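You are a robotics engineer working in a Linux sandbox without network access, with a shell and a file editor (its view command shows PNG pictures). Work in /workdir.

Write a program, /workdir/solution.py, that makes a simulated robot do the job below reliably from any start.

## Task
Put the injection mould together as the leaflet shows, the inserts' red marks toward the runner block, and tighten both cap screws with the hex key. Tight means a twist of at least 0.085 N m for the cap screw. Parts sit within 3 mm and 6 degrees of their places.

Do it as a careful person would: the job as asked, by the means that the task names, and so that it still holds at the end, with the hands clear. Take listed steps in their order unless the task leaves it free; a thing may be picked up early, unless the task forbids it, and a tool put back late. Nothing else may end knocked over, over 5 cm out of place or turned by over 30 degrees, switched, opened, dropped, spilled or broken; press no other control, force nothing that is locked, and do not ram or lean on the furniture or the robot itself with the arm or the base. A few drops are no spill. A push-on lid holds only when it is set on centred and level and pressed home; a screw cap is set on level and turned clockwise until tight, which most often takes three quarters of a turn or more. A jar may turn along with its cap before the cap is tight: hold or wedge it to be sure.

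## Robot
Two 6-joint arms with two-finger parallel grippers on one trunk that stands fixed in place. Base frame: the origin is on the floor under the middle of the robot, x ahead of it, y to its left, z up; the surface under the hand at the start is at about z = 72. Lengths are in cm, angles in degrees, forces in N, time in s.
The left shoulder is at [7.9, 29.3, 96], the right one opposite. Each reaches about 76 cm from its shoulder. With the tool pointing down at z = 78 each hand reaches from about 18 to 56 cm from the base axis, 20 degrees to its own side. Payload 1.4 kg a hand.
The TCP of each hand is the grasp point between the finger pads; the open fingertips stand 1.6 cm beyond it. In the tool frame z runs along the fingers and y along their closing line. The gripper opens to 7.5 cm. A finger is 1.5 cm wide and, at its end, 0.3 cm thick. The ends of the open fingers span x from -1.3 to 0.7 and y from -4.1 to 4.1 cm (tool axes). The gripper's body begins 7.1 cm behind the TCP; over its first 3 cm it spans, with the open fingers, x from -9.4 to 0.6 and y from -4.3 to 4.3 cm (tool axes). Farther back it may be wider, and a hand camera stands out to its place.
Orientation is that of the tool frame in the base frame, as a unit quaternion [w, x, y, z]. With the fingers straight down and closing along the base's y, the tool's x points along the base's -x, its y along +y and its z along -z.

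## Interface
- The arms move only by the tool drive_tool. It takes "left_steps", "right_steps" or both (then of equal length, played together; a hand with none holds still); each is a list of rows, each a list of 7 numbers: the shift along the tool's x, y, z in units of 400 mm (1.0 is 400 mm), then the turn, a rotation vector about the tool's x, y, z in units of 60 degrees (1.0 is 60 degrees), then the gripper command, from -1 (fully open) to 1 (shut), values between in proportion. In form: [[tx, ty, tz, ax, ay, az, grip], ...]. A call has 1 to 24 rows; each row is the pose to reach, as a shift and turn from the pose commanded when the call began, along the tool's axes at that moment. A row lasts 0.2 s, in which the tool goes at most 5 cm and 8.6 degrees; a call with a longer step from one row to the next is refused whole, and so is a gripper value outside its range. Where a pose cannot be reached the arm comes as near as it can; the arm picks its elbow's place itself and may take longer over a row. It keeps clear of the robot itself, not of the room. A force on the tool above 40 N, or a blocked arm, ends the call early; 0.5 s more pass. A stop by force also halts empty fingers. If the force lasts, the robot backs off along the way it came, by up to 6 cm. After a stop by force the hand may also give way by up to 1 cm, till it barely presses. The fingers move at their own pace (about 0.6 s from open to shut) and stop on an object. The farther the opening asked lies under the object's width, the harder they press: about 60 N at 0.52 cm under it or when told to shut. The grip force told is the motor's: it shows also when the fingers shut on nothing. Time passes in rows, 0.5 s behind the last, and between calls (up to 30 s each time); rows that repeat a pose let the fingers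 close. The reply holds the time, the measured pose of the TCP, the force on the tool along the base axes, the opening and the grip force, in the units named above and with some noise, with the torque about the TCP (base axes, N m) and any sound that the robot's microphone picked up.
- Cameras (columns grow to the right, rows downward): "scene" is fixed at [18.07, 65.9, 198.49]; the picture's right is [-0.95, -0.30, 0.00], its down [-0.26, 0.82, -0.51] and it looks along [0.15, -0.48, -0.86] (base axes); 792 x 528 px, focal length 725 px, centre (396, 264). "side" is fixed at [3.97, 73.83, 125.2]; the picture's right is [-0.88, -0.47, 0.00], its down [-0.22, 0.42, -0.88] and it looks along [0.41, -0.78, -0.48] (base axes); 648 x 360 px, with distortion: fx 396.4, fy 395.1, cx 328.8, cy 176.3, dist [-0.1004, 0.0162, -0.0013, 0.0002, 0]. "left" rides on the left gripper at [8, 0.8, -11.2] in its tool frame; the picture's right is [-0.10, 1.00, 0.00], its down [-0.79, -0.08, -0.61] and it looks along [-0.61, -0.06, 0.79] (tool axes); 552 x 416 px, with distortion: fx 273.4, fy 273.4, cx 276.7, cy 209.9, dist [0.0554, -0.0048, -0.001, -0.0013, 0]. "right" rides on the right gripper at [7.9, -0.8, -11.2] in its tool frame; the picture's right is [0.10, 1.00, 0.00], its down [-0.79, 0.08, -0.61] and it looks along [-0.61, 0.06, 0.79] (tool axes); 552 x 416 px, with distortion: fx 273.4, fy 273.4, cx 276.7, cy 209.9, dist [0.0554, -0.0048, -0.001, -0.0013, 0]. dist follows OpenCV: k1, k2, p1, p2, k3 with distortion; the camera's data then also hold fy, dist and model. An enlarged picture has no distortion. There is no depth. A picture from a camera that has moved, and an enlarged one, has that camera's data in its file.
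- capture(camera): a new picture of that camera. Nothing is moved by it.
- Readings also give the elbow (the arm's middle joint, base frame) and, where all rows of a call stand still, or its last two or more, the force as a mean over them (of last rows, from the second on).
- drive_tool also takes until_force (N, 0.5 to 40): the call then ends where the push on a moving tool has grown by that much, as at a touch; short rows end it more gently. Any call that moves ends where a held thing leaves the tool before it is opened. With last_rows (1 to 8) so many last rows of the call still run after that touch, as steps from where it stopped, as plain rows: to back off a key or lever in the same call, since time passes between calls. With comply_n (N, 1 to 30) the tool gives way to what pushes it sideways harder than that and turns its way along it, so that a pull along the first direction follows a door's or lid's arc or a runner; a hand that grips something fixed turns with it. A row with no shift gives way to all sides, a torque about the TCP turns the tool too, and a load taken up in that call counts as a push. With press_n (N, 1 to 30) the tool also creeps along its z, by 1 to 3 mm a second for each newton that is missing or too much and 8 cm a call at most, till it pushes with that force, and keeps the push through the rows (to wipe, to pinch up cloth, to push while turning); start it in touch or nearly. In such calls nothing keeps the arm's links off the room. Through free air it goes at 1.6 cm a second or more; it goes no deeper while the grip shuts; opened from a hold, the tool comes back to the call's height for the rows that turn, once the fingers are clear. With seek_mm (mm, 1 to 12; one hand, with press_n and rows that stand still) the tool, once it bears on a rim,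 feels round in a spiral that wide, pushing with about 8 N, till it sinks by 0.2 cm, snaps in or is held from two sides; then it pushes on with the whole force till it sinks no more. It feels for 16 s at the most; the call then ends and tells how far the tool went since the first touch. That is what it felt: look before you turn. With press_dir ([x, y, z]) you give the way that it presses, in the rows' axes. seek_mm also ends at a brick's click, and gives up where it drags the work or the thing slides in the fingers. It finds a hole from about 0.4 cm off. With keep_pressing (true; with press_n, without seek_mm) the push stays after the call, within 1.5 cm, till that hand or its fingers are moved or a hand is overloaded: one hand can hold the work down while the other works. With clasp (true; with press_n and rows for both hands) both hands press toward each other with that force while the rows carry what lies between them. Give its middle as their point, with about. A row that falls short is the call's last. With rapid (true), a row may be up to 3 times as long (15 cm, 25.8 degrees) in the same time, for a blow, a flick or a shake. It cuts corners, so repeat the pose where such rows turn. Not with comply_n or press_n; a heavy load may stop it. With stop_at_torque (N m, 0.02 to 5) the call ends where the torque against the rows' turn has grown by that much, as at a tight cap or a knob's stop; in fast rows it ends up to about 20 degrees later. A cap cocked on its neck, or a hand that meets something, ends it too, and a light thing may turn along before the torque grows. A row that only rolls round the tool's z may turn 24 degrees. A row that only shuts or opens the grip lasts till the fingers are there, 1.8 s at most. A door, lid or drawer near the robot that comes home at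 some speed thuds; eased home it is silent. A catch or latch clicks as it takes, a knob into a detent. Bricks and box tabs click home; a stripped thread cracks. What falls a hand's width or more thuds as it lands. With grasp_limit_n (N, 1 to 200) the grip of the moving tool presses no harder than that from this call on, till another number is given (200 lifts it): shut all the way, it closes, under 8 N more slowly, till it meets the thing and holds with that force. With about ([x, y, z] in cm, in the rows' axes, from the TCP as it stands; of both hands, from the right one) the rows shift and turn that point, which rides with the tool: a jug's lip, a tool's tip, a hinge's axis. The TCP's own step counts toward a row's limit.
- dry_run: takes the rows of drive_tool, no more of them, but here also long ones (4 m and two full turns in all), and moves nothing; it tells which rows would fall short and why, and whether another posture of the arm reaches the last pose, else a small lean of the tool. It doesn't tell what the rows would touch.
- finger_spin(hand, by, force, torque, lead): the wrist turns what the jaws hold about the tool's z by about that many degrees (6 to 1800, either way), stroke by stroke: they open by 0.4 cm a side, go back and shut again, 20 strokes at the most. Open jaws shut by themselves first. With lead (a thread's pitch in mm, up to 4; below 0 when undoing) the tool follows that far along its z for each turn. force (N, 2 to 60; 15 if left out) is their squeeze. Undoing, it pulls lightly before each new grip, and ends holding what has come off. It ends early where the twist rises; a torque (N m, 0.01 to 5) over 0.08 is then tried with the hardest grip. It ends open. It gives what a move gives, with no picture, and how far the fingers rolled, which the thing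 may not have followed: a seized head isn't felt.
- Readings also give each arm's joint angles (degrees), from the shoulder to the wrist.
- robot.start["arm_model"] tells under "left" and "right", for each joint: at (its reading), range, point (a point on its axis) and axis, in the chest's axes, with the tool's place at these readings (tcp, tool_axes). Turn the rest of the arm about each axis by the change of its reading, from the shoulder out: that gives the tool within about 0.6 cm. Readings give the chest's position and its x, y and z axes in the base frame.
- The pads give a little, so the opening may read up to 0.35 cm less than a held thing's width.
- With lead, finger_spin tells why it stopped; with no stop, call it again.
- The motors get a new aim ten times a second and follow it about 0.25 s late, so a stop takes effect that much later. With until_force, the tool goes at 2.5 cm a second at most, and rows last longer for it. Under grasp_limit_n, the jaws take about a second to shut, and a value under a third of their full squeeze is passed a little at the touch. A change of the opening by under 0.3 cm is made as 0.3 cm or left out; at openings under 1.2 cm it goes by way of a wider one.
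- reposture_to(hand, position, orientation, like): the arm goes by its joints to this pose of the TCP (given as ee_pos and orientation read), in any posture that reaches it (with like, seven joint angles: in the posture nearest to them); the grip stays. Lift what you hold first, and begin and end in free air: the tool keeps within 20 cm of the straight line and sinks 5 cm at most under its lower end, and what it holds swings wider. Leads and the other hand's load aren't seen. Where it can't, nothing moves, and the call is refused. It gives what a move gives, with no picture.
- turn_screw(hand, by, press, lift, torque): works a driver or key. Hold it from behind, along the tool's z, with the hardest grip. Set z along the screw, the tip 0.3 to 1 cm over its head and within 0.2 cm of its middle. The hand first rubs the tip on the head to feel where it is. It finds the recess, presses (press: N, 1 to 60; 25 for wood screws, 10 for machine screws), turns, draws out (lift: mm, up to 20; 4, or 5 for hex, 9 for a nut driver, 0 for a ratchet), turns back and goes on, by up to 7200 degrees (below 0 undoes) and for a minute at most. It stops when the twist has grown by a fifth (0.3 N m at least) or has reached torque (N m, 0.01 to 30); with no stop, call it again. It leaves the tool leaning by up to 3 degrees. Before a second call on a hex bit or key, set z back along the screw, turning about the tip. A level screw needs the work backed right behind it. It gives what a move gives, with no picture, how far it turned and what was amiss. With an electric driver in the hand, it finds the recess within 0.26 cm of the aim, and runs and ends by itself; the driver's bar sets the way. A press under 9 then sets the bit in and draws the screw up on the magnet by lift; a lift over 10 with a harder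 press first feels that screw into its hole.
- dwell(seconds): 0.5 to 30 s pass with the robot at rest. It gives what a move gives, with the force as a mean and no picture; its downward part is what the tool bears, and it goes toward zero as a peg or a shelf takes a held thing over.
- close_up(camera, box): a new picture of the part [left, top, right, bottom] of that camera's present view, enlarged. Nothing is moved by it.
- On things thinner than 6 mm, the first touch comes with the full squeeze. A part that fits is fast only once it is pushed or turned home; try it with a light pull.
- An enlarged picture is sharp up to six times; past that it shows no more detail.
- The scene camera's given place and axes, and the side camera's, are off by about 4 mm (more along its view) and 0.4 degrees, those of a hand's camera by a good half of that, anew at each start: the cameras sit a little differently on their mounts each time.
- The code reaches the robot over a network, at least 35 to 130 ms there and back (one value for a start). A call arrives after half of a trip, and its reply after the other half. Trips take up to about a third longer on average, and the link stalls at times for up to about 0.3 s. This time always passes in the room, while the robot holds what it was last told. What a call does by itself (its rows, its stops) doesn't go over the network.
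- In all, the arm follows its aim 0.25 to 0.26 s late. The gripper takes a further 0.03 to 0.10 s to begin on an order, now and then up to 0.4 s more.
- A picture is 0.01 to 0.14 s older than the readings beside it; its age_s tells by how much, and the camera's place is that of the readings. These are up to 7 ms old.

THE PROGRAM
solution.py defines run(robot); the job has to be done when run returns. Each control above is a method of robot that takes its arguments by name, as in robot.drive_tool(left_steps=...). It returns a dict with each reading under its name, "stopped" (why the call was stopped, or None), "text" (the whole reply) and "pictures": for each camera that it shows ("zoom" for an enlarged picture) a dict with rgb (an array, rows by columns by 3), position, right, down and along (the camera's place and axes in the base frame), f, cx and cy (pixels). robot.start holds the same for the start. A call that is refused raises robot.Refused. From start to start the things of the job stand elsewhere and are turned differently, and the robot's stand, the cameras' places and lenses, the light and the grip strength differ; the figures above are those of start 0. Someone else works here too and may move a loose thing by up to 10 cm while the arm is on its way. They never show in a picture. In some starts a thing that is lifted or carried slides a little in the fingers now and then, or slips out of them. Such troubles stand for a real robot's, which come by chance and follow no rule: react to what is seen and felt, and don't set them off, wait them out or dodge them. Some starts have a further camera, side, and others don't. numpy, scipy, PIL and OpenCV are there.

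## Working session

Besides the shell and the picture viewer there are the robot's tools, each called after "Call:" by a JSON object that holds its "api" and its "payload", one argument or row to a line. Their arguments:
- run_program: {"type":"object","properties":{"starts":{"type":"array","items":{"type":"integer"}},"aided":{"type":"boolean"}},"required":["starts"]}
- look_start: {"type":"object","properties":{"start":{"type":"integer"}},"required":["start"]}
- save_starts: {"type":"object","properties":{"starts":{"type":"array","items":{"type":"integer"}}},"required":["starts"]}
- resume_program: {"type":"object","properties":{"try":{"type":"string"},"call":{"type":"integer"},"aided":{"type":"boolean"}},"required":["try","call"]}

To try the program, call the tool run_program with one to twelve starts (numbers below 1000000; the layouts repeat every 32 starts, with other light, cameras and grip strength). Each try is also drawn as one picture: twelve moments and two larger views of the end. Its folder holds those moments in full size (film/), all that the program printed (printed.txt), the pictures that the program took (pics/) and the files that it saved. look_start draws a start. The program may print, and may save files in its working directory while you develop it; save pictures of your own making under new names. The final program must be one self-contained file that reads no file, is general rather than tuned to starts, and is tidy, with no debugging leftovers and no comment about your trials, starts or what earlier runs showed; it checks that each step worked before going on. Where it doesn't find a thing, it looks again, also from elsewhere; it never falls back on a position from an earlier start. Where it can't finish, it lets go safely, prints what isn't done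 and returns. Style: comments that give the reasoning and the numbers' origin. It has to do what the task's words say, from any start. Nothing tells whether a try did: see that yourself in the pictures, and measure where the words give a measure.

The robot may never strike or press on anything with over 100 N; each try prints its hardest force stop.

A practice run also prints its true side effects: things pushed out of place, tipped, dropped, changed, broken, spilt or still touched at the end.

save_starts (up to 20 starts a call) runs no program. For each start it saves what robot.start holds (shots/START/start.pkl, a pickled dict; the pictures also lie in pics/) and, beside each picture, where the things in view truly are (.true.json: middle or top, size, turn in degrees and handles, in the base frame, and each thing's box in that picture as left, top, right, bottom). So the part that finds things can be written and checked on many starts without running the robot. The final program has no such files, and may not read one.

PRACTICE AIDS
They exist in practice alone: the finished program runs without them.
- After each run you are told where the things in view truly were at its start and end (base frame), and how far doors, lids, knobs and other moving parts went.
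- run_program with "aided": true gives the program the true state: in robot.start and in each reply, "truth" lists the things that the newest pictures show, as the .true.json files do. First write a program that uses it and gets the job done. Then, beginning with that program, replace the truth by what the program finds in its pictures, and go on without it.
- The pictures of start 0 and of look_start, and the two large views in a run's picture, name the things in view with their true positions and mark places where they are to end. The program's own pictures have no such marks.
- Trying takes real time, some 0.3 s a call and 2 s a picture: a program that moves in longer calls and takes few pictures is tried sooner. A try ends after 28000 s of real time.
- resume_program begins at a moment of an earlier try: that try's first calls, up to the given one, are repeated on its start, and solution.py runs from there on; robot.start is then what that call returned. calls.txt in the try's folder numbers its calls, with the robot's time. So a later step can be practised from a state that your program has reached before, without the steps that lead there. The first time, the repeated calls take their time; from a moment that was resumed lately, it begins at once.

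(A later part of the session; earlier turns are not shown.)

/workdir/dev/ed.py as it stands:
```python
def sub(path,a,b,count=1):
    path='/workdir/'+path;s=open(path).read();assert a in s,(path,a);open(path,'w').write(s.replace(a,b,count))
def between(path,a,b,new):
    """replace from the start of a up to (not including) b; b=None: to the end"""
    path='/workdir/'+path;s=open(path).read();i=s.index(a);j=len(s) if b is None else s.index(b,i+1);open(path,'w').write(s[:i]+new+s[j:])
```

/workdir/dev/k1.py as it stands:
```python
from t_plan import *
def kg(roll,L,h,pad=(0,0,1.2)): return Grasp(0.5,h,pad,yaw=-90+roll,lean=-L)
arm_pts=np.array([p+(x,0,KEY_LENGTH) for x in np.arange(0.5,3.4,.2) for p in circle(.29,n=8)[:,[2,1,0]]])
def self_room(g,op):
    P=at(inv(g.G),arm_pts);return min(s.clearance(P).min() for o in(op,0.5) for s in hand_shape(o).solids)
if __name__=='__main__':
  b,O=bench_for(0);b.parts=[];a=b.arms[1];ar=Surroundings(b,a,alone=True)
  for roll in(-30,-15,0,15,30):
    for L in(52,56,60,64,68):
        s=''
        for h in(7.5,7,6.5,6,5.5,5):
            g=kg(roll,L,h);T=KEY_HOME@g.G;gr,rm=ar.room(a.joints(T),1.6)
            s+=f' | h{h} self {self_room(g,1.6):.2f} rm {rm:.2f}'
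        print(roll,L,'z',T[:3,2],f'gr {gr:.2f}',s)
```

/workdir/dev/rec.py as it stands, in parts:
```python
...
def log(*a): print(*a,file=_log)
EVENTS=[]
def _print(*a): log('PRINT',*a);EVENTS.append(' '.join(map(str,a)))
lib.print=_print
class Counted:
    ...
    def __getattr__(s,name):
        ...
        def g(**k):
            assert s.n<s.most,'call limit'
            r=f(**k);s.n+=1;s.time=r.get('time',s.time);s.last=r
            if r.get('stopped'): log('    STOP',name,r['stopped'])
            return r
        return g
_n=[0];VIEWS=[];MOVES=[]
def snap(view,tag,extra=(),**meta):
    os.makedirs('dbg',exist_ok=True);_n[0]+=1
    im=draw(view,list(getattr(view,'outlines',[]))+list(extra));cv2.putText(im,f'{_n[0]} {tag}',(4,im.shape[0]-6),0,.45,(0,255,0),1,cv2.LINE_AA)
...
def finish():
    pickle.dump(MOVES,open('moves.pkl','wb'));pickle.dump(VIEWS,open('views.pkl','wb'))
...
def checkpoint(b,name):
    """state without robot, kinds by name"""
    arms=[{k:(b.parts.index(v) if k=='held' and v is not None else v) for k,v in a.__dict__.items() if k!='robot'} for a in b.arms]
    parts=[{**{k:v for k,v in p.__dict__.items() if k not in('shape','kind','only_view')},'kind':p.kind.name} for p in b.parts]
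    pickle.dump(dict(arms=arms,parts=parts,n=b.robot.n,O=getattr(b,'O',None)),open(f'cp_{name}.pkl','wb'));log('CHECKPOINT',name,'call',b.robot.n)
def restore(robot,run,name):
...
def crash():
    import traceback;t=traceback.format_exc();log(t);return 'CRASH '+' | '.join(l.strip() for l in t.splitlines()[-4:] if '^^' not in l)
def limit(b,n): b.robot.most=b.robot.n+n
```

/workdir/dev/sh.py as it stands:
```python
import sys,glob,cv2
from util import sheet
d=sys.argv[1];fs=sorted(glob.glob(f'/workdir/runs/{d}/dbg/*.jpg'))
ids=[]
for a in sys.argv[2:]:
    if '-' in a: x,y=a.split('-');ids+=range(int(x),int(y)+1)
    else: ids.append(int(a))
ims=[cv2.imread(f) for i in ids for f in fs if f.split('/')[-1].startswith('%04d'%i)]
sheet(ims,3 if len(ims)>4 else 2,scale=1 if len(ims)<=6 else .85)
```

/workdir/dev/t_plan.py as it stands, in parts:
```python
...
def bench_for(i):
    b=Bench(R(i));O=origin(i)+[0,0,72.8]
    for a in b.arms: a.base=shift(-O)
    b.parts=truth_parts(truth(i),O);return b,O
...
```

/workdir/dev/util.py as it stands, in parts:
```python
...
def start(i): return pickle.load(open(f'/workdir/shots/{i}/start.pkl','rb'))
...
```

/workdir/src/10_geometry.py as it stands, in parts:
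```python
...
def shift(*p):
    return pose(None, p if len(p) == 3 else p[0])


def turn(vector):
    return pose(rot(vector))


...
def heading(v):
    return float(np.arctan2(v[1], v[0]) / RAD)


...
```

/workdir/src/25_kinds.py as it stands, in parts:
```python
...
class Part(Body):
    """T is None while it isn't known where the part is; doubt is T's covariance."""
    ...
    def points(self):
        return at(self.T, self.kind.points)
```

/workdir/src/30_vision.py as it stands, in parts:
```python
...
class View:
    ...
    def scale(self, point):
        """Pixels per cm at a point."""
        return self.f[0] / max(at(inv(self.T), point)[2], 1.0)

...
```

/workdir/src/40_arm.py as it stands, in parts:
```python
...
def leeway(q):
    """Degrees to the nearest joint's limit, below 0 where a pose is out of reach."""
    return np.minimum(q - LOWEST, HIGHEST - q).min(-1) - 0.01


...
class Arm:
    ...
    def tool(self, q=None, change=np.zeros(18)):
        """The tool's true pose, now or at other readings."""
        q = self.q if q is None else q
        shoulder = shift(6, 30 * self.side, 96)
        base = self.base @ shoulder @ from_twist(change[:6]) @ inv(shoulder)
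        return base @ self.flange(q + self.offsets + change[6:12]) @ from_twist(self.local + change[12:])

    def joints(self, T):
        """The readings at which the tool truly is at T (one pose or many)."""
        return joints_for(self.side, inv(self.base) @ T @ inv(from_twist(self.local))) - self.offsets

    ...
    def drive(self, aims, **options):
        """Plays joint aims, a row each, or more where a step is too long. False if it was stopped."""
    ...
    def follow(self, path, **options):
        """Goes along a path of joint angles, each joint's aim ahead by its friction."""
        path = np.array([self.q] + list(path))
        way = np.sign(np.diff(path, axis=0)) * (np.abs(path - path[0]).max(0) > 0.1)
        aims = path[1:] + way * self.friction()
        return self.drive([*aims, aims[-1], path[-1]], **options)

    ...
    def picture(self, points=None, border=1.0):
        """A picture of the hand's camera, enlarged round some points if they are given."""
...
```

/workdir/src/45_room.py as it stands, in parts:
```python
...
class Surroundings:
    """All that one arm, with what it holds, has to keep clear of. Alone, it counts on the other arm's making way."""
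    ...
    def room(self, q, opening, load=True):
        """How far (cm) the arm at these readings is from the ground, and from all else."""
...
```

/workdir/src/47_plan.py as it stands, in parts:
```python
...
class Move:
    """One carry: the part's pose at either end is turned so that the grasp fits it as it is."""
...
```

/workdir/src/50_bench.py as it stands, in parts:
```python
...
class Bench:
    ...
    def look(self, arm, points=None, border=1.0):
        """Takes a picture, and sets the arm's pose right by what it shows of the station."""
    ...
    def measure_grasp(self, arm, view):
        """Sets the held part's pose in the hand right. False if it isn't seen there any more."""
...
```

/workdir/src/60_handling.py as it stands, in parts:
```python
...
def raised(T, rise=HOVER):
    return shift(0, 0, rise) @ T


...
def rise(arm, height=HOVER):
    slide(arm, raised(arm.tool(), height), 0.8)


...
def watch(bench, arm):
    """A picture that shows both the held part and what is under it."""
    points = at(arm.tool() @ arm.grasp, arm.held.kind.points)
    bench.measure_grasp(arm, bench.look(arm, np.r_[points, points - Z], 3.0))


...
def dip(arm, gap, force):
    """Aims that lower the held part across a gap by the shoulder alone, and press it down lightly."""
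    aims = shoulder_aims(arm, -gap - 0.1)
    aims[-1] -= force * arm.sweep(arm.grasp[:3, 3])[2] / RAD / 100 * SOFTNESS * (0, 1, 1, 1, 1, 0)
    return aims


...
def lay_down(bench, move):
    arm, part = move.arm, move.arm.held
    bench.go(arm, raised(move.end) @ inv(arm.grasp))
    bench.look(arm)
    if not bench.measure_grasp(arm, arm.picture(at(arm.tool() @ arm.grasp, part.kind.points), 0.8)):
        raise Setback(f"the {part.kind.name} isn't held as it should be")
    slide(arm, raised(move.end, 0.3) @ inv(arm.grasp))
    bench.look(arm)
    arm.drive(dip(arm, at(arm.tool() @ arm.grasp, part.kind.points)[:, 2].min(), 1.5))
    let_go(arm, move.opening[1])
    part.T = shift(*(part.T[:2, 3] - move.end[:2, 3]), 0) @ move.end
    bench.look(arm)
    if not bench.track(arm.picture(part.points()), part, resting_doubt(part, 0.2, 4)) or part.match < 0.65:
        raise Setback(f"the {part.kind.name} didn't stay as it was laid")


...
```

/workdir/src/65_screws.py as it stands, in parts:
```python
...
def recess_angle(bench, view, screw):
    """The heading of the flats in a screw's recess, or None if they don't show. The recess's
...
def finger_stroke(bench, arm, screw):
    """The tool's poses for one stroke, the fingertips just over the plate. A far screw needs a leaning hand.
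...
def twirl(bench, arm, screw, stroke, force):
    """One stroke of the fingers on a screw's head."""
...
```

View /tmp/a.png

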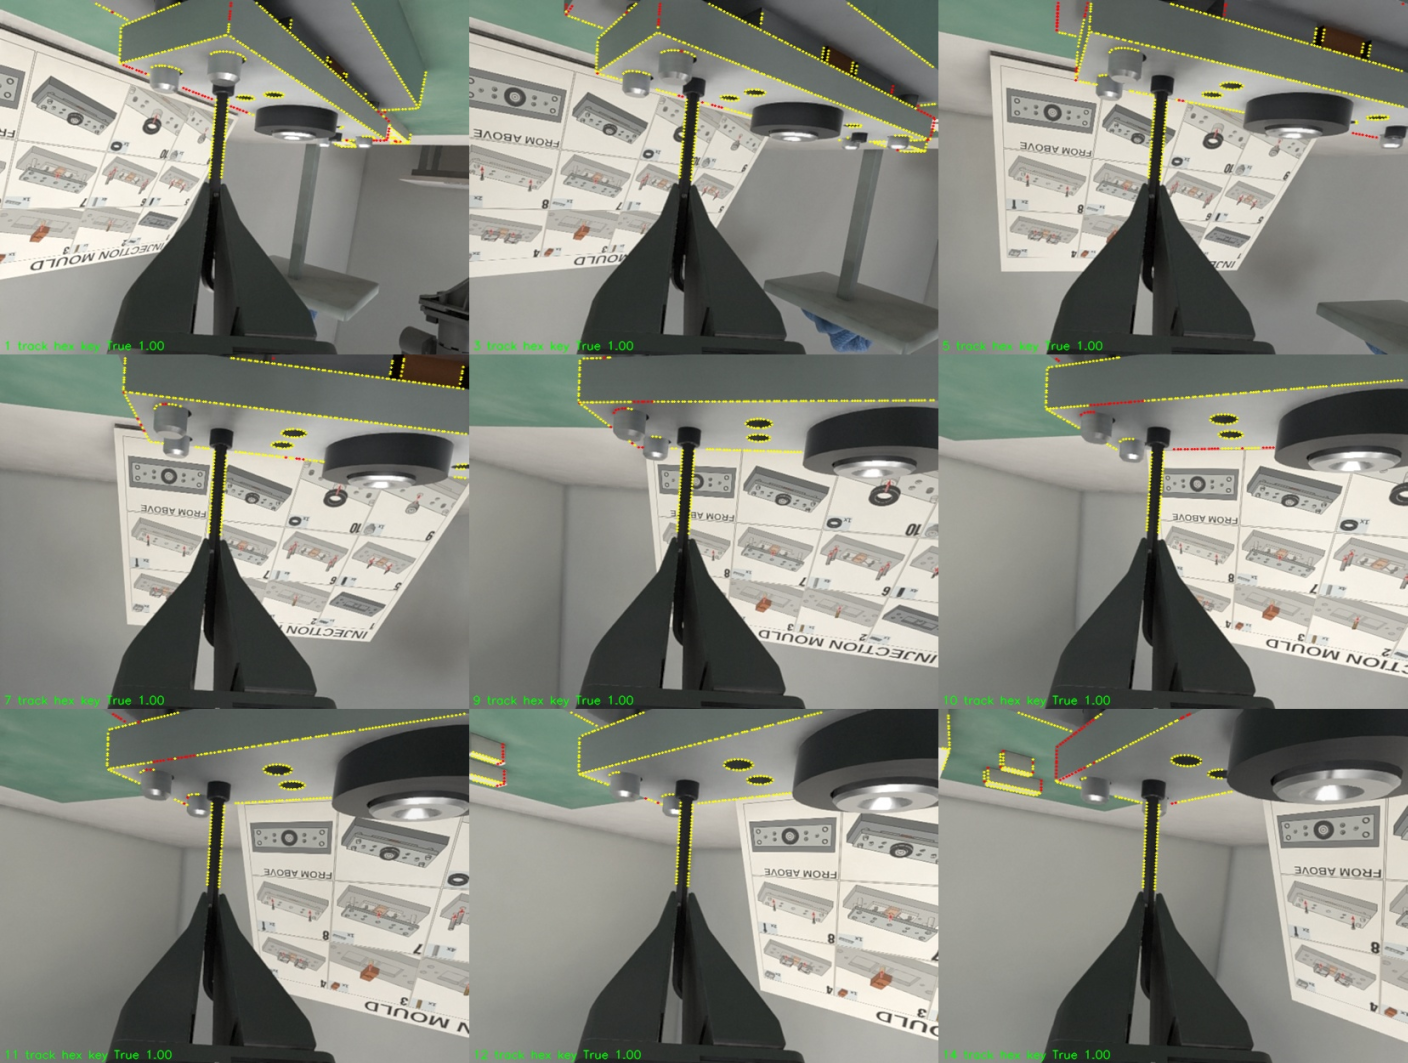

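```bash
cd /workdir; grep -rihE "thud|crack|click|heard|sound" runs/*/log.txt runs/*/printed.txt runs/*/calls.txt | cut -c1-220 | sort | uniq -c | sort -rn | head; grep follow runs/035_start0/log.txt | cut -c1-200; ./p - <<'E'
from util import *
s=start(0);print(s.keys());print(s['text'][:1200])
E
```

```text
    follow 4 [  3.2   -1.2    5.95 -11.81  -8.75  -9.59] err [-0.77 -0.52  0.39 -0.92  2.11  0.9 ] tip [0.03 0.05 0.53]
    follow 4 [  4.6   -0.89   3.13  -5.83 -11.5   -9.21] err [-0.75 -0.41  0.31 -0.96  2.03  1.21] tip [0.1  0.05 0.48]
    follow 4 [  5.11  -0.48   2.29  -3.84 -12.42  -8.54] err [-0.76 -0.09  0.66 -2.14  1.8   0.94] tip [0.14 0.02 0.45]
    follow 4 [  5.46  -0.24   0.8   -0.64 -12.68  -7.8 ] err [-0.54 -0.13  0.46 -1.86  1.28  1.  ] tip [0.23 0.03 0.46]
    follow 4 [  5.52   0.06  -0.2    1.4  -12.57  -7.67] err [-0.48 -0.12 -0.21 -0.93  1.19  1.17] tip [0.42 0.1  0.47]
    follow 4 [  5.18   0.28  -0.84   2.97 -11.99  -8.25] err [-0.78  0.26 -0.12 -1.84  1.79  2.25] tip [0.54 0.1  0.45]
    follow 4 [  4.91   0.16  -2.09   6.21 -11.77  -9.88] err [-0.8   0.4   0.05 -2.54  1.77  3.38] tip [0.58 0.06 0.42]
    follow 4 [  4.47   0.62  -3.21   8.59 -11.03 -11.61] err [-0.68  0.39  0.16 -2.97  1.02  3.91] tip [ 0.61 -0.06  0.43]
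    follow 4 [  3.64   1.04  -4.58  11.79  -9.18 -13.19] err [-0.88  0.26  0.6  -4.08  0.95  4.4 ] tip [ 0.66 -0.15  0.43]
    follow 4 [  3.16   1.82  -6.22  15.51  -7.66 -15.64] err [-0.81  0.28  0.47 -3.93 -0.21  4.43] tip [ 0.7  -0.32  0.42]
    follow 4 [  2.37   2.84  -7.33  17.78  -4.98 -17.35] err [-0.61  0.19  0.77 -4.37 -1.33  4.65] tip [ 0.67 -0.43  0.42]
    follow 4 [  1.44   4.06  -8.88  20.34  -1.83 -19.28] err [-0.52 -0.1   1.05 -4.35 -2.07  4.58] tip [ 0.65 -0.5   0.42]
    follow 4 [  0.96   5.74 -10.4   21.74   0.6  -20.82] err [-0.08  0.3   1.05 -3.32 -3.79  3.83] tip [ 0.55 -0.65  0.37]
    follow 4 [ -0.03   5.07  -9.35  18.02   4.31 -17.78] err [-0.15  0.02  1.3  -2.75 -4.1   3.87] tip [ 0.51 -0.77  0.38]
dict_keys(['stopped', 'text', 'time', 'left_ee_pos', 'left_orientation', 'left_force', 'left_ft_torque', 'left_opening', 'left_grip_force', 'left_joint angles', 'left_elbow', 'right_ee_pos', 'right_orientation', 'right_force', 'right_ft_torque', 'right_opening', 'right_grip_force', 'right_joint angles', 'right_elbow', 'chest position', 'chest axes', 'pictures', 'arm_model'])
time: 0.0
left_ee_pos: [35.93, 16.76, 95.05]
left_orientation: [0.006, 0.005, 1.0, -0.001]
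left_force: [0.2, 0.9, 0.1]
left_ft_torque: [0.02, 0.01, -0.03]
left_opening: 7.5
left_grip_force: 0.1
left_joint angles: [21.2, 20.7, 0.0, 86.6, 72.0, 90.1, 20.6]
left_elbow: [16.61, 25.9, 120.7]
right_ee_pos: [26.11, -6.97, 101.37]
right_orientation: [0.001, -0.01, 1.0, 0.013]
right_force: [-0.2, 0.9, -0.5]
right_ft_torque: [0.05, 0.0, 0.01]
right_opening: 7.5
right_grip_force: 0.0
right_joint angles: [42.8, 13.9, 0.0, 81.3, 83.8, 88.9, 41.6]
right_elbow: [12.1, -24.31, 121.6]
chest position: [-0.01, 0.01, 96.0]
chest axes: [[1.0, 0.0, 0.0], [0.0, 1.0, 0.0], [0.0, 0.0, 1.0]]
```

```bash
cd /workdir; ./p - <<'E'
from ed import *
sub('dev/rec.py',"""            if r.get('stopped'): log('    STOP',name,r['stopped'])
""","""            if r.get('stopped'): log('    STOP',name,r['stopped'])
            odd=[l for l in r.get('text','').split('\\n') if l and not l.startswith(('time','left_','right_','chest'))]
            odd=[l for l in odd if l[:25] not in SEEN or any(w in l.lower() for w in('crack','thud','click','hear','sound'))]
            for l in odd: SEEN.add(l[:25]);log('    TEXT',s.n,l[:200])
""")
sub('dev/rec.py',"EVENTS=[]\n","EVENTS=[];SEEN=set()\n")
sub('src/60_handling.py',"""    arm.drive(dip(arm, at(arm.tool() @ arm.grasp, part.kind.points)[:, 2].min(), 1.5))""",
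"""    now, then = (at(T, part.kind.points)[:, 2].min() for T in (arm.tool() @ arm.grasp, move.end))
    arm.drive(dip(arm, now - then, 1.5))""")
E
cat > solution.py <<'E'
import sys; sys.path.insert(0,'/workdir/dev')
import rec;from rec import *
def tr(r): return [(t['centre'],t['yaw'],t['tilt']) for t in r.get('truth',[]) if t['name'] in('cap screw','hex key') and t['centre'][1]<-14]
def run(robot):
    b=restore(robot,'034_start0','tried');out=''
    rec.limit(b,200)
    try:
        a=b.arms[1];key=a.held;g=KEY.grasps[0]
        screw=min([p for p in b.parts if p.kind is SCREW],key=lambda p:p.T[1,3])
        h=heading((a.tool()@a.grasp)[:3,0])
        for k in range(1,20):
            path=[a.joints(shift(0,-7,5.1)@turn((h-5*k+d)*Z)@inv(a.grasp)) for d in(2.5,0)]
            a.follow(path);r=a.reply
            v=a.picture(at(a.tool()@a.grasp,[(0,0,0),(0,0,4)]),0.3);b.measure_grasp(a,v);T=key.T;o=v.outlines[0]
            log('STEP',k,'want',round(h-5*k,1),'is',round(heading(T[:3,0]),1),T[:3,3],'open',r['right_opening'],'width %.3f'%(0.54+2*o.swell/v.scale(T[:3,3])),a.aim-a.q,tr(b.robot.last))
        rise(a,2.5);watch(b,a);log(tr(b.robot.last))
        lay_down(b,Move(a,g,KEY_HOME,KEY_HOME,(1.9,1.9),False));log(tr(b.robot.last),key.T)
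        checkpoint(b,'laid')
        st=finger_stroke(b,a,screw);b.go(a,raised(st[0],2.5));b.look(a);log('recess',recess_angle(b,a.picture(screw.points()),screw),tr(b.robot.last))
        for f in(10,25,200):
            b.go(a,raised(st[0],2.5));b.look(a)
            twirl(b,a,screw,st[:7],f);b.look(a);log('FINGER',f,'recess',recess_angle(b,a.picture(screw.points()),screw),tr(b.robot.last))
        b.go(a,raised(st[8],2.5));b.look(a)
        twirl(b,a,screw,st[8::-1],200);b.look(a);log('FINGER back recess',recess_angle(b,a.picture(screw.points()),screw),tr(b.robot.last))
    except Setback as e: out+=f' SETBACK {e}'
    except Exception: out+=crash()
    finally: finish();print(out,EVENTS)
E
```

```text
(no output)
```

Call:
{"api": "resume_program", "payload": {
  "try": "034_start0",
  "call": 1671,
  "aided": true
}}

```text
start 0: the program ran to its end; ended at 2204 s after 52 calls; force stops 0; side effects: mould bolster was pushed out of place; picture: runs/036_start0/film.png
truly, at the start (base frame, cm): guide pillar middle [49.0, 24.5, 76.0], turned -90.0 degrees; guide pillar middle [49.0, 20.0, 76.0], turned -90.0 degrees; guide pillar middle [49.0, 15.5, 76.0], turned -90.0 degrees; guide pillar middle [49.0, 11.0, 76.0], turned -90.0 degrees; brass sprue pin middle [41.5, 10.6, 74.9], turned -90.0 degrees; runner block middle [53.2, 7.0, 74.0], turned -175.0 degrees; cavity insert middle [34.0, 34.3, 73.2], turned -102.0 degrees; cavity insert middle [54.4, 21.2, 74.0], turned -73.0 degrees; core pin middle [30.2, 8.7, 74.1], turned 115.0 degrees; core pin middle [54.7, 30.9, 73.3], turned -41.0 degrees; core pin middle [31.3, 25.0, 74.1], turned -170.0 degrees; core pin middle [22.0, 5.7, 73.3], turned 125.0 degrees; mould plate middle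 [52.6, -28.0, 73.5], turned 85.0 degrees; sprue bush middle [32.0, -45.0, 75.4], turned -90.0 degrees; locating ring middle [28.1, -63.5, 72.5], turned 159.0 degrees; cap screw middle [54.1, -47.0, 73.2], turned 37.0 degrees
truly, at the end (base frame, cm): guide pillar middle [51.8, -22.3, 76.2], turned 84.0 degrees; guide pillar middle [36.6, -31.9, 76.2], turned -135.0 degrees; guide pillar middle [53.5, -25.0, 76.2], turned -101.0 degrees; guide pillar middle [38.3, -34.6, 76.2], turned 176.0 degrees; mould plate middle [45.1, -28.4, 77.5], turned 32.0 degrees; sprue bush middle [45.2, -28.4, 78.2], turned -42.0 degrees; locating ring middle [45.2, -28.4, 78.7], turned -173.0 degrees; hex key middle [40.2, -43.4, 74.4], turned -92.0 degrees; mould bolster middle [45.0, -28.4, 74.2], turned -148.0 degrees; mould board middle [39.9, -14.6, 73.7], turned -90.0 degrees
 SETBACK the hex key didn't stay as it was laid []
```

```bash
cd /workdir; grep -vE "^    (follow|jerk)|^  (look|track)" runs/036_start0/log.txt | cut -c1-230
```

```text
    TEXT 1672 right joints allow a turn about the tool's z of: [160.0, -80.0]
    TEXT 1673 4.51 times; it has an f, cx and cy of its own
STEP 1 want 123.6 is 124.6 [ 0.13 -6.83  5.64] open 0.46 width 0.545 [ 0.59  0.41 -0.34  0.13 -1.64 -0.5 ] [([39.4, -21.5, 76.9], -24.0, 0), ([38.5, -20.4, 83.2], -128.0, 92)]
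STEP 2 want 118.6 is 120.2 [ 0.17 -6.85  5.65] open 0.46 width 0.555 [ 0.75  0.29 -0.32  0.26 -2.16 -1.22] [([39.4, -21.5, 76.9], -24.0, 0), ([38.6, -20.3, 83.2], -149.0, 91)]
    TEXT 1677 4.47 times; it has an f, cx and cy of its own
STEP 3 want 113.6 is 115.0 [ 0.26 -6.82  5.67] open 0.48 width 0.568 [ 0.61  0.14 -0.56  1.17 -1.85 -0.86] [([39.4, -21.5, 76.9], -24.0, 0), ([38.6, -20.2, 83.2], -176.0, 91)]
STEP 4 want 108.6 is 109.8 [ 0.31 -6.86  5.7 ] open 0.48 width 0.580 [ 0.45  0.25 -0.67  1.35 -1.38 -0.89] [([39.4, -21.5, 76.9], -24.0, 0), ([38.6, -20.2, 83.2], 150.0, 90)]
STEP 5 want 103.6 is 104.9 [ 0.35 -6.82  5.72] open 0.48 width 0.585 [ 0.34  0.21 -0.65  1.42 -1.33 -1.01] [([39.4, -21.5, 76.9], -24.0, 0), ([38.6, -20.2, 83.2], 145.0, 90)]
STEP 6 want 98.6 is 99.9 [ 0.42 -6.85  5.72] open 0.48 width 0.587 [ 0.62  0.09 -0.52  1.4  -1.63 -0.94] [([39.4, -21.5, 76.9], -24.0, 0), ([38.7, -20.2, 83.2], 93.0, 90)]
STEP 7 want 93.6 is 94.4 [ 0.57 -6.95  5.71] open 0.48 width 0.587 [ 0.62  0.12  0.01  0.58 -1.14 -0.88] [([39.4, -21.5, 76.9], -24.0, 0), ([38.8, -20.2, 83.2], 29.0, 88)]
STEP 8 want 88.6 is 89.9 [ 0.6  -6.87  5.71] open 0.46 width 0.581 [ 0.59  0.14  0.14  0.41 -1.4  -1.26] [([39.4, -21.5, 76.9], -24.0, 0), ([38.8, -20.1, 83.2], 28.0, 88)]
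STEP 9 want 83.6 is 85.0 [ 0.7  -6.98  5.71] open 0.44 width 0.570 [ 0.72 -0.19 -0.06  1.32 -1.39 -1.84] [([39.4, -21.5, 76.9], -24.0, 0), ([38.9, -20.1, 83.2], 26.0, 87)]
STEP 10 want 78.6 is 80.6 [ 0.83 -6.89  5.71] open 0.44 width 0.522 [ 0.65 -0.57 -0.29  2.44 -1.69 -2.38] [([39.4, -21.5, 76.9], -24.0, 0), ([38.9, -20.1, 83.2], 29.0, 86)]
STEP 11 want 73.6 is 75.9 [ 0.81 -6.97  5.67] open 0.46 width 0.554 [ 0.6  -0.87 -0.37  3.21 -1.48 -3.32] [([39.4, -21.5, 76.9], -28.0, 0), ([39.1, -20.0, 83.2], 22.0, 85)]
    TEXT 1695 4.43 times; it has an f, cx and cy of its own
STEP 12 want 68.6 is 71.0 [ 0.9  -7.03  5.68] open 0.46 width 0.542 [ 0.84 -0.36 -0.18  2.29 -1.74 -3.79] [([39.4, -21.5, 76.9], -33.0, 0), ([39.2, -20.0, 83.2], 15.0, 85)]
STEP 13 want 63.6 is 65.5 [ 0.83 -7.11  5.64] open 0.46 width 0.545 [ 0.78 -0.66 -0.34  3.16 -1.05 -3.63] [([39.4, -21.5, 76.9], -39.0, 0), ([39.4, -20.0, 83.2], 6.0, 84)]
STEP 14 want 58.6 is 60.6 [ 0.86 -7.2   5.63] open 0.46 width 0.538 [ 0.79 -0.54 -0.37  3.28 -0.95 -4.24] [([39.4, -21.5, 76.9], -42.0, 0), ([39.5, -20.0, 83.2], 4.0, 84)]
STEP 15 want 53.6 is 55.2 [ 0.84 -7.26  5.64] open 0.46 width 0.538 [ 0.57 -0.55 -0.36  3.35 -0.16 -4.25] [([39.4, -21.5, 76.9], -47.0, 0), ([39.7, -20.0, 83.2], -2.0, 84)]
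STEP 16 want 48.6 is 49.9 [ 0.78 -7.35  5.63] open 0.46 width 0.535 [ 0.64 -0.43 -0.36  3.26  0.2  -4.27] [([39.4, -21.5, 76.9], -52.0, 0), ([39.8, -20.1, 83.2], -8.0, 84)]
STEP 17 want 43.6 is 44.9 [ 0.75 -7.42  5.6 ] open 0.48 width 0.532 [ 0.59 -0.25 -0.71  3.78  0.42 -4.49] [([39.4, -21.5, 76.9], -56.0, 0), ([39.9, -20.1, 83.2], -13.0, 84)]
    TEXT 1707 4.50 times; it has an f, cx and cy of its own
STEP 18 want 38.6 is 39.6 [ 0.74 -7.53  5.6 ] open 0.48 width 0.532 [ 0.41 -0.34 -0.72  3.67  1.32 -4.36] [([39.4, -21.5, 76.9], -60.0, 0), ([40.0, -20.2, 83.2], -18.0, 84)]
STEP 19 want 33.6 is 34.6 [ 0.72 -7.65  5.59] open 0.48 width 0.532 [ 0.32 -0.42 -0.63  3.28  1.98 -4.06] [([39.4, -21.5, 76.9], -63.0, 0), ([40.1, -20.2, 83.2], -22.0, 84)]
    TEXT 1711 1.34 times; it has an f, cx and cy of its own
[([39.4, -21.5, 76.9], -65.0, 0), ([40.1, -20.3, 83.2], -26.0, 83)]
    TEXT 1714 taken
    TEXT 1715 1.97 times; it has an f, cx and cy of its own
    TEXT 1723 2.39 times; it has an f, cx and cy of its own
```

```bash
cd /workdir; tail -12 runs/036_start0/log.txt | cut -c1-200; cat > dev/k5.py <<'E'
from k1 import *
for i in (0,1,6,12,23,27):
    b,O=bench_for(i)
    done=[]
    for kind,g,_ in STEPS: p=Part(kind,raised(g,-kind.drop));p.fitted=True;done.append(p)
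    b.parts=done;a=b.arms[1];ar=Surroundings(b,a,alone=True)
    for L in (57,60):
      g=kg(15,L,5.0)
      for hole in SCREW_HOLES:
        s=f'{i} L{L} {hole[1]} '
        for y in range(-10,200,15):
            q=a.joints(shift(*hole,5.6)@turn(y*Z)@g.G);q2=a.joints(shift(*hole,8)@turn(y*Z)@g.G)
            s+=f' {y}:{min(leeway(q),leeway(q2)):.0f}/{min(ar.room(q,.5)):.1f}'
        print(s)
E
./p dev/k5.py
```

```text
[([39.4, -21.5, 76.9], -65.0, 0), ([40.1, -20.3, 83.2], -26.0, 83)]
    follow 32 [-79.33  30.4  -36.72  39.87  90.14  24.33] err [-0.29 -1.1  -1.18 -0.97  1.77  0.07] tip [ 1.24 -0.84  1.09]
    TEXT 1714 taken
  look #21 right t=2195.6 ok=True 263/265 [-0.16  0.02 -0.07  0.85 -0.4   0.45]
    TEXT 1715 1.97 times; it has an f, cx and cy of its own
  track #22 hex key True 0.89/87 [-0.02 -0.05  0.   -0.41  0.02  0.01]
    follow 8 [ 0.31  5.93  1.44 -4.06 -1.09  1.32] err [-0.24 -0.59 -0.01  0.66  0.    0.27] tip [-0.08 -0.13  0.4 ]
  look #23 right t=2198.4 ok=True 261/265 [-0.05 -0.01  0.02 -0.14  0.03 -0.05]
    follow 5 [ 0.01 -5.25  0.01  5.23  0.   -0.01] err [ 0.04  0.4  -0.67  0.35  0.03 -0.  ] tip [ 0.15 -0.1  -0.03]
  look #24 right t=2203.5 ok=True 280/284 [ 0.06  0.01  0.06  0.19  0.05 -0.01]
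    TEXT 1723 2.39 times; it has an f, cx and cy of its own
  track #25 hex key True 0.59/123 [-0.06 -0.03 -0.09 -0.02 -1.8   0.14]
0 L57 -7.0  -10:-18/2.3 5:0/2.6 20:25/2.7 35:32/2.7 50:23/2.7 65:14/2.7 80:10/2.7 95:9/2.7 110:13/2.7 125:20/2.7 140:32/2.7 155:29/2.7 170:5/2.7 185:-15/2.7
0 L57 7.0  -10:-43/2.7 5:-20/2.7 20:-2/2.7 35:22/2.7 50:31/2.7 65:39/2.7 80:29/2.7 95:24/2.7 110:22/2.7 125:24/2.7 140:30/2.6 155:38/2.3 170:31/2.3 185:18/2.6
0 L60 -7.0  -10:-22/1.5 5:-4/2.2 20:22/2.7 35:29/2.8 50:21/2.8 65:12/2.8 80:7/2.8 95:7/2.8 110:10/2.8 125:18/2.8 140:30/2.8 155:26/2.8 170:2/2.8 185:-18/2.8
0 L60 7.0  -10:-45/2.9 5:-24/2.8 20:-6/2.8 35:20/2.8 50:28/2.8 65:37/2.8 80:27/2.8 95:21/2.8 110:20/2.8 125:22/2.7 140:28/2.0 155:35/1.5 170:27/1.5 185:16/2.2
1 L57 -7.0  -10:6/2.3 5:29/2.6 20:34/2.7 35:30/2.7 50:22/2.7 65:18/2.7 80:18/2.7 95:22/2.7 110:30/2.7 125:34/2.7 140:29/2.7 155:7/2.7 170:-14/2.7 185:-28/2.7
1 L57 7.0  -10:-19/2.7 5:-1/2.7 20:24/2.7 35:32/2.7 50:38/2.7 65:29/2.7 80:24/2.7 95:23/2.7 110:25/2.7 125:31/2.7 140:38/2.6 155:30/2.3 170:17/2.3 185:-6/2.6
1 L60 -7.0  -10:2/1.5 5:26/2.2 20:31/2.7 35:28/2.8 50:20/2.8 65:16/2.8 80:16/2.8 95:20/2.8 110:28/2.8 125:31/2.8 140:26/2.8 155:3/2.8 170:-17/2.8 185:-31/2.8
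1 L60 7.0  -10:-23/2.8 5:-4/2.8 20:22/2.8 35:29/2.8 50:36/2.8 65:27/2.8 80:21/2.8 95:20/2.8 110:22/2.8 125:29/2.7 140:35/2.0 155:27/1.5 170:14/1.5 185:-10/2.2
6 L57 -7.0  -10:-25/2.3 5:-9/2.6 20:13/2.7 35:30/2.7 50:32/2.7 65:21/2.7 80:15/2.7 95:13/2.7 110:14/2.7 125:19/2.7 140:29/2.7 155:31/2.7 170:20/2.7 185:-4/2.7
6 L57 7.0  -10:-44/2.7 5:-37/2.7 20:-9/2.7 35:15/2.7 50:30/2.7 65:37/2.7 80:39/2.7 95:32/2.7 110:29/2.7 125:30/2.7 140:35/2.6 155:43/2.3 170:33/2.3 185:29/2.6
6 L60 -7.0  -10:-28/1.5 5:-13/2.2 20:10/2.7 35:27/2.8 50:30/2.8 65:19/2.8 80:12/2.8 95:10/2.8 110:11/2.8 125:17/2.8 140:27/2.8 155:28/2.8 170:17/2.8 185:-8/2.8
6 L60 7.0  -10:-46/2.5 5:-40/2.9 20:-14/2.8 35:12/2.8 50:27/2.8 65:34/2.8 80:37/2.8 95:30/2.8 110:27/2.8 125:28/2.7 140:32/2.0 155:41/1.5 170:30/1.5 185:26/2.2
12 L57 -7.0  -10:-10/2.3 5:12/2.6 20:30/2.7 35:26/2.7 50:16/2.7 65:9/2.7 80:7/2.7 95:9/2.7 110:15/2.7 125:24/2.7 140:30/2.7 155:15/2.7 170:-7/2.7 185:-23/2.7
12 L57 7.0  -10:-29/2.7 5:-15/2.7 20:5/2.7 35:29/2.7 50:34/2.7 65:28/2.7 80:21/2.7 95:17/2.7 110:17/2.7 125:21/2.7 140:28/2.6 155:34/2.3 170:29/2.3 185:6/2.6
12 L60 -7.0  -10:-13/1.5 5:9/2.2 20:27/2.7 35:24/2.8 50:13/2.8 65:7/2.8 80:4/2.8 95:6/2.8 110:12/2.8 125:23/2.8 140:27/2.8 155:12/2.8 170:-11/2.8 185:-27/2.8
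12 L60 7.0  -10:-32/2.8 5:-18/2.8 20:2/2.8 35:26/2.8 50:31/2.8 65:26/2.8 80:18/2.8 95:14/2.8 110:14/2.8 125:18/2.7 140:26/2.0 155:31/1.5 170:26/1.5 185:2/2.2
23 L57 -7.0  -10:-30/2.3 5:-16/2.6 20:4/2.7 35:29/2.7 50:33/2.7 65:30/2.7 80:22/2.7 95:18/2.7 110:18/2.7 125:21/2.7 140:28/2.7 155:34/2.7 170:29/2.7 185:8/2.7
23 L57 7.0  -10:-44/1.9 5:-38/2.4 20:-29/2.7 35:5/2.7 50:29/2.7 65:35/2.7 80:45/2.7 95:42/2.7 110:38/2.7 125:38/2.7 140:41/2.6 155:48/2.3 170:37/2.3 185:30/2.6
23 L60 -7.0  -10:-33/1.5 5:-19/2.2 20:0/2.7 35:26/2.8 50:30/2.8 65:28/2.8 80:20/2.8 95:15/2.8 110:15/2.8 125:19/2.8 140:26/2.8 155:31/2.8 170:26/2.8 185:5/2.8
23 L60 7.0  -10:-46/2.1 5:-41/2.0 20:-32/2.8 35:2/2.8 50:26/2.8 65:32/2.8 80:43/2.8 95:40/2.8 110:36/2.8 125:35/2.7 140:39/2.0 155:46/1.5 170:34/1.5 185:27/2.2
27 L57 -7.0  -10:2/2.3 5:27/2.6 20:32/2.7 35:19/2.7 50:11/2.7 65:7/2.7 80:7/2.7 95:11/2.7 110:19/2.7 125:32/2.7 140:27/2.7 155:2/2.7 170:-17/2.7 185:-30/2.7
27 L57 7.0  -10:-24/2.7 5:-7/2.7 20:15/2.7 35:30/2.7 50:30/2.7 65:20/2.7 80:14/2.7 95:12/2.7 110:14/2.7 125:19/2.7 140:29/2.6 155:30/2.3 170:17/2.3 185:-6/2.6
27 L60 -7.0  -10:-2/1.5 5:25/2.2 20:29/2.7 35:17/2.8 50:9/2.8 65:5/2.8 80:5/2.8 95:9/2.8 110:17/2.8 125:29/2.8 140:24/2.8 155:-2/2.8 170:-21/2.8 185:-33/2.8
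27 L60 7.0  -10:-27/2.8 5:-11/2.8 20:12/2.8 35:27/2.8 50:28/2.8 65:17/2.8 80:11/2.8 95:9/2.8 110:11/2.8 125:17/2.7 140:27/2.0 155:27/1.5 170:14/1.5 185:-10/2.2
```

```bash
cd /workdir; ./p dev/sh.py 036_start0 2 6 10 20 22 25
```

```text
(no output)
```

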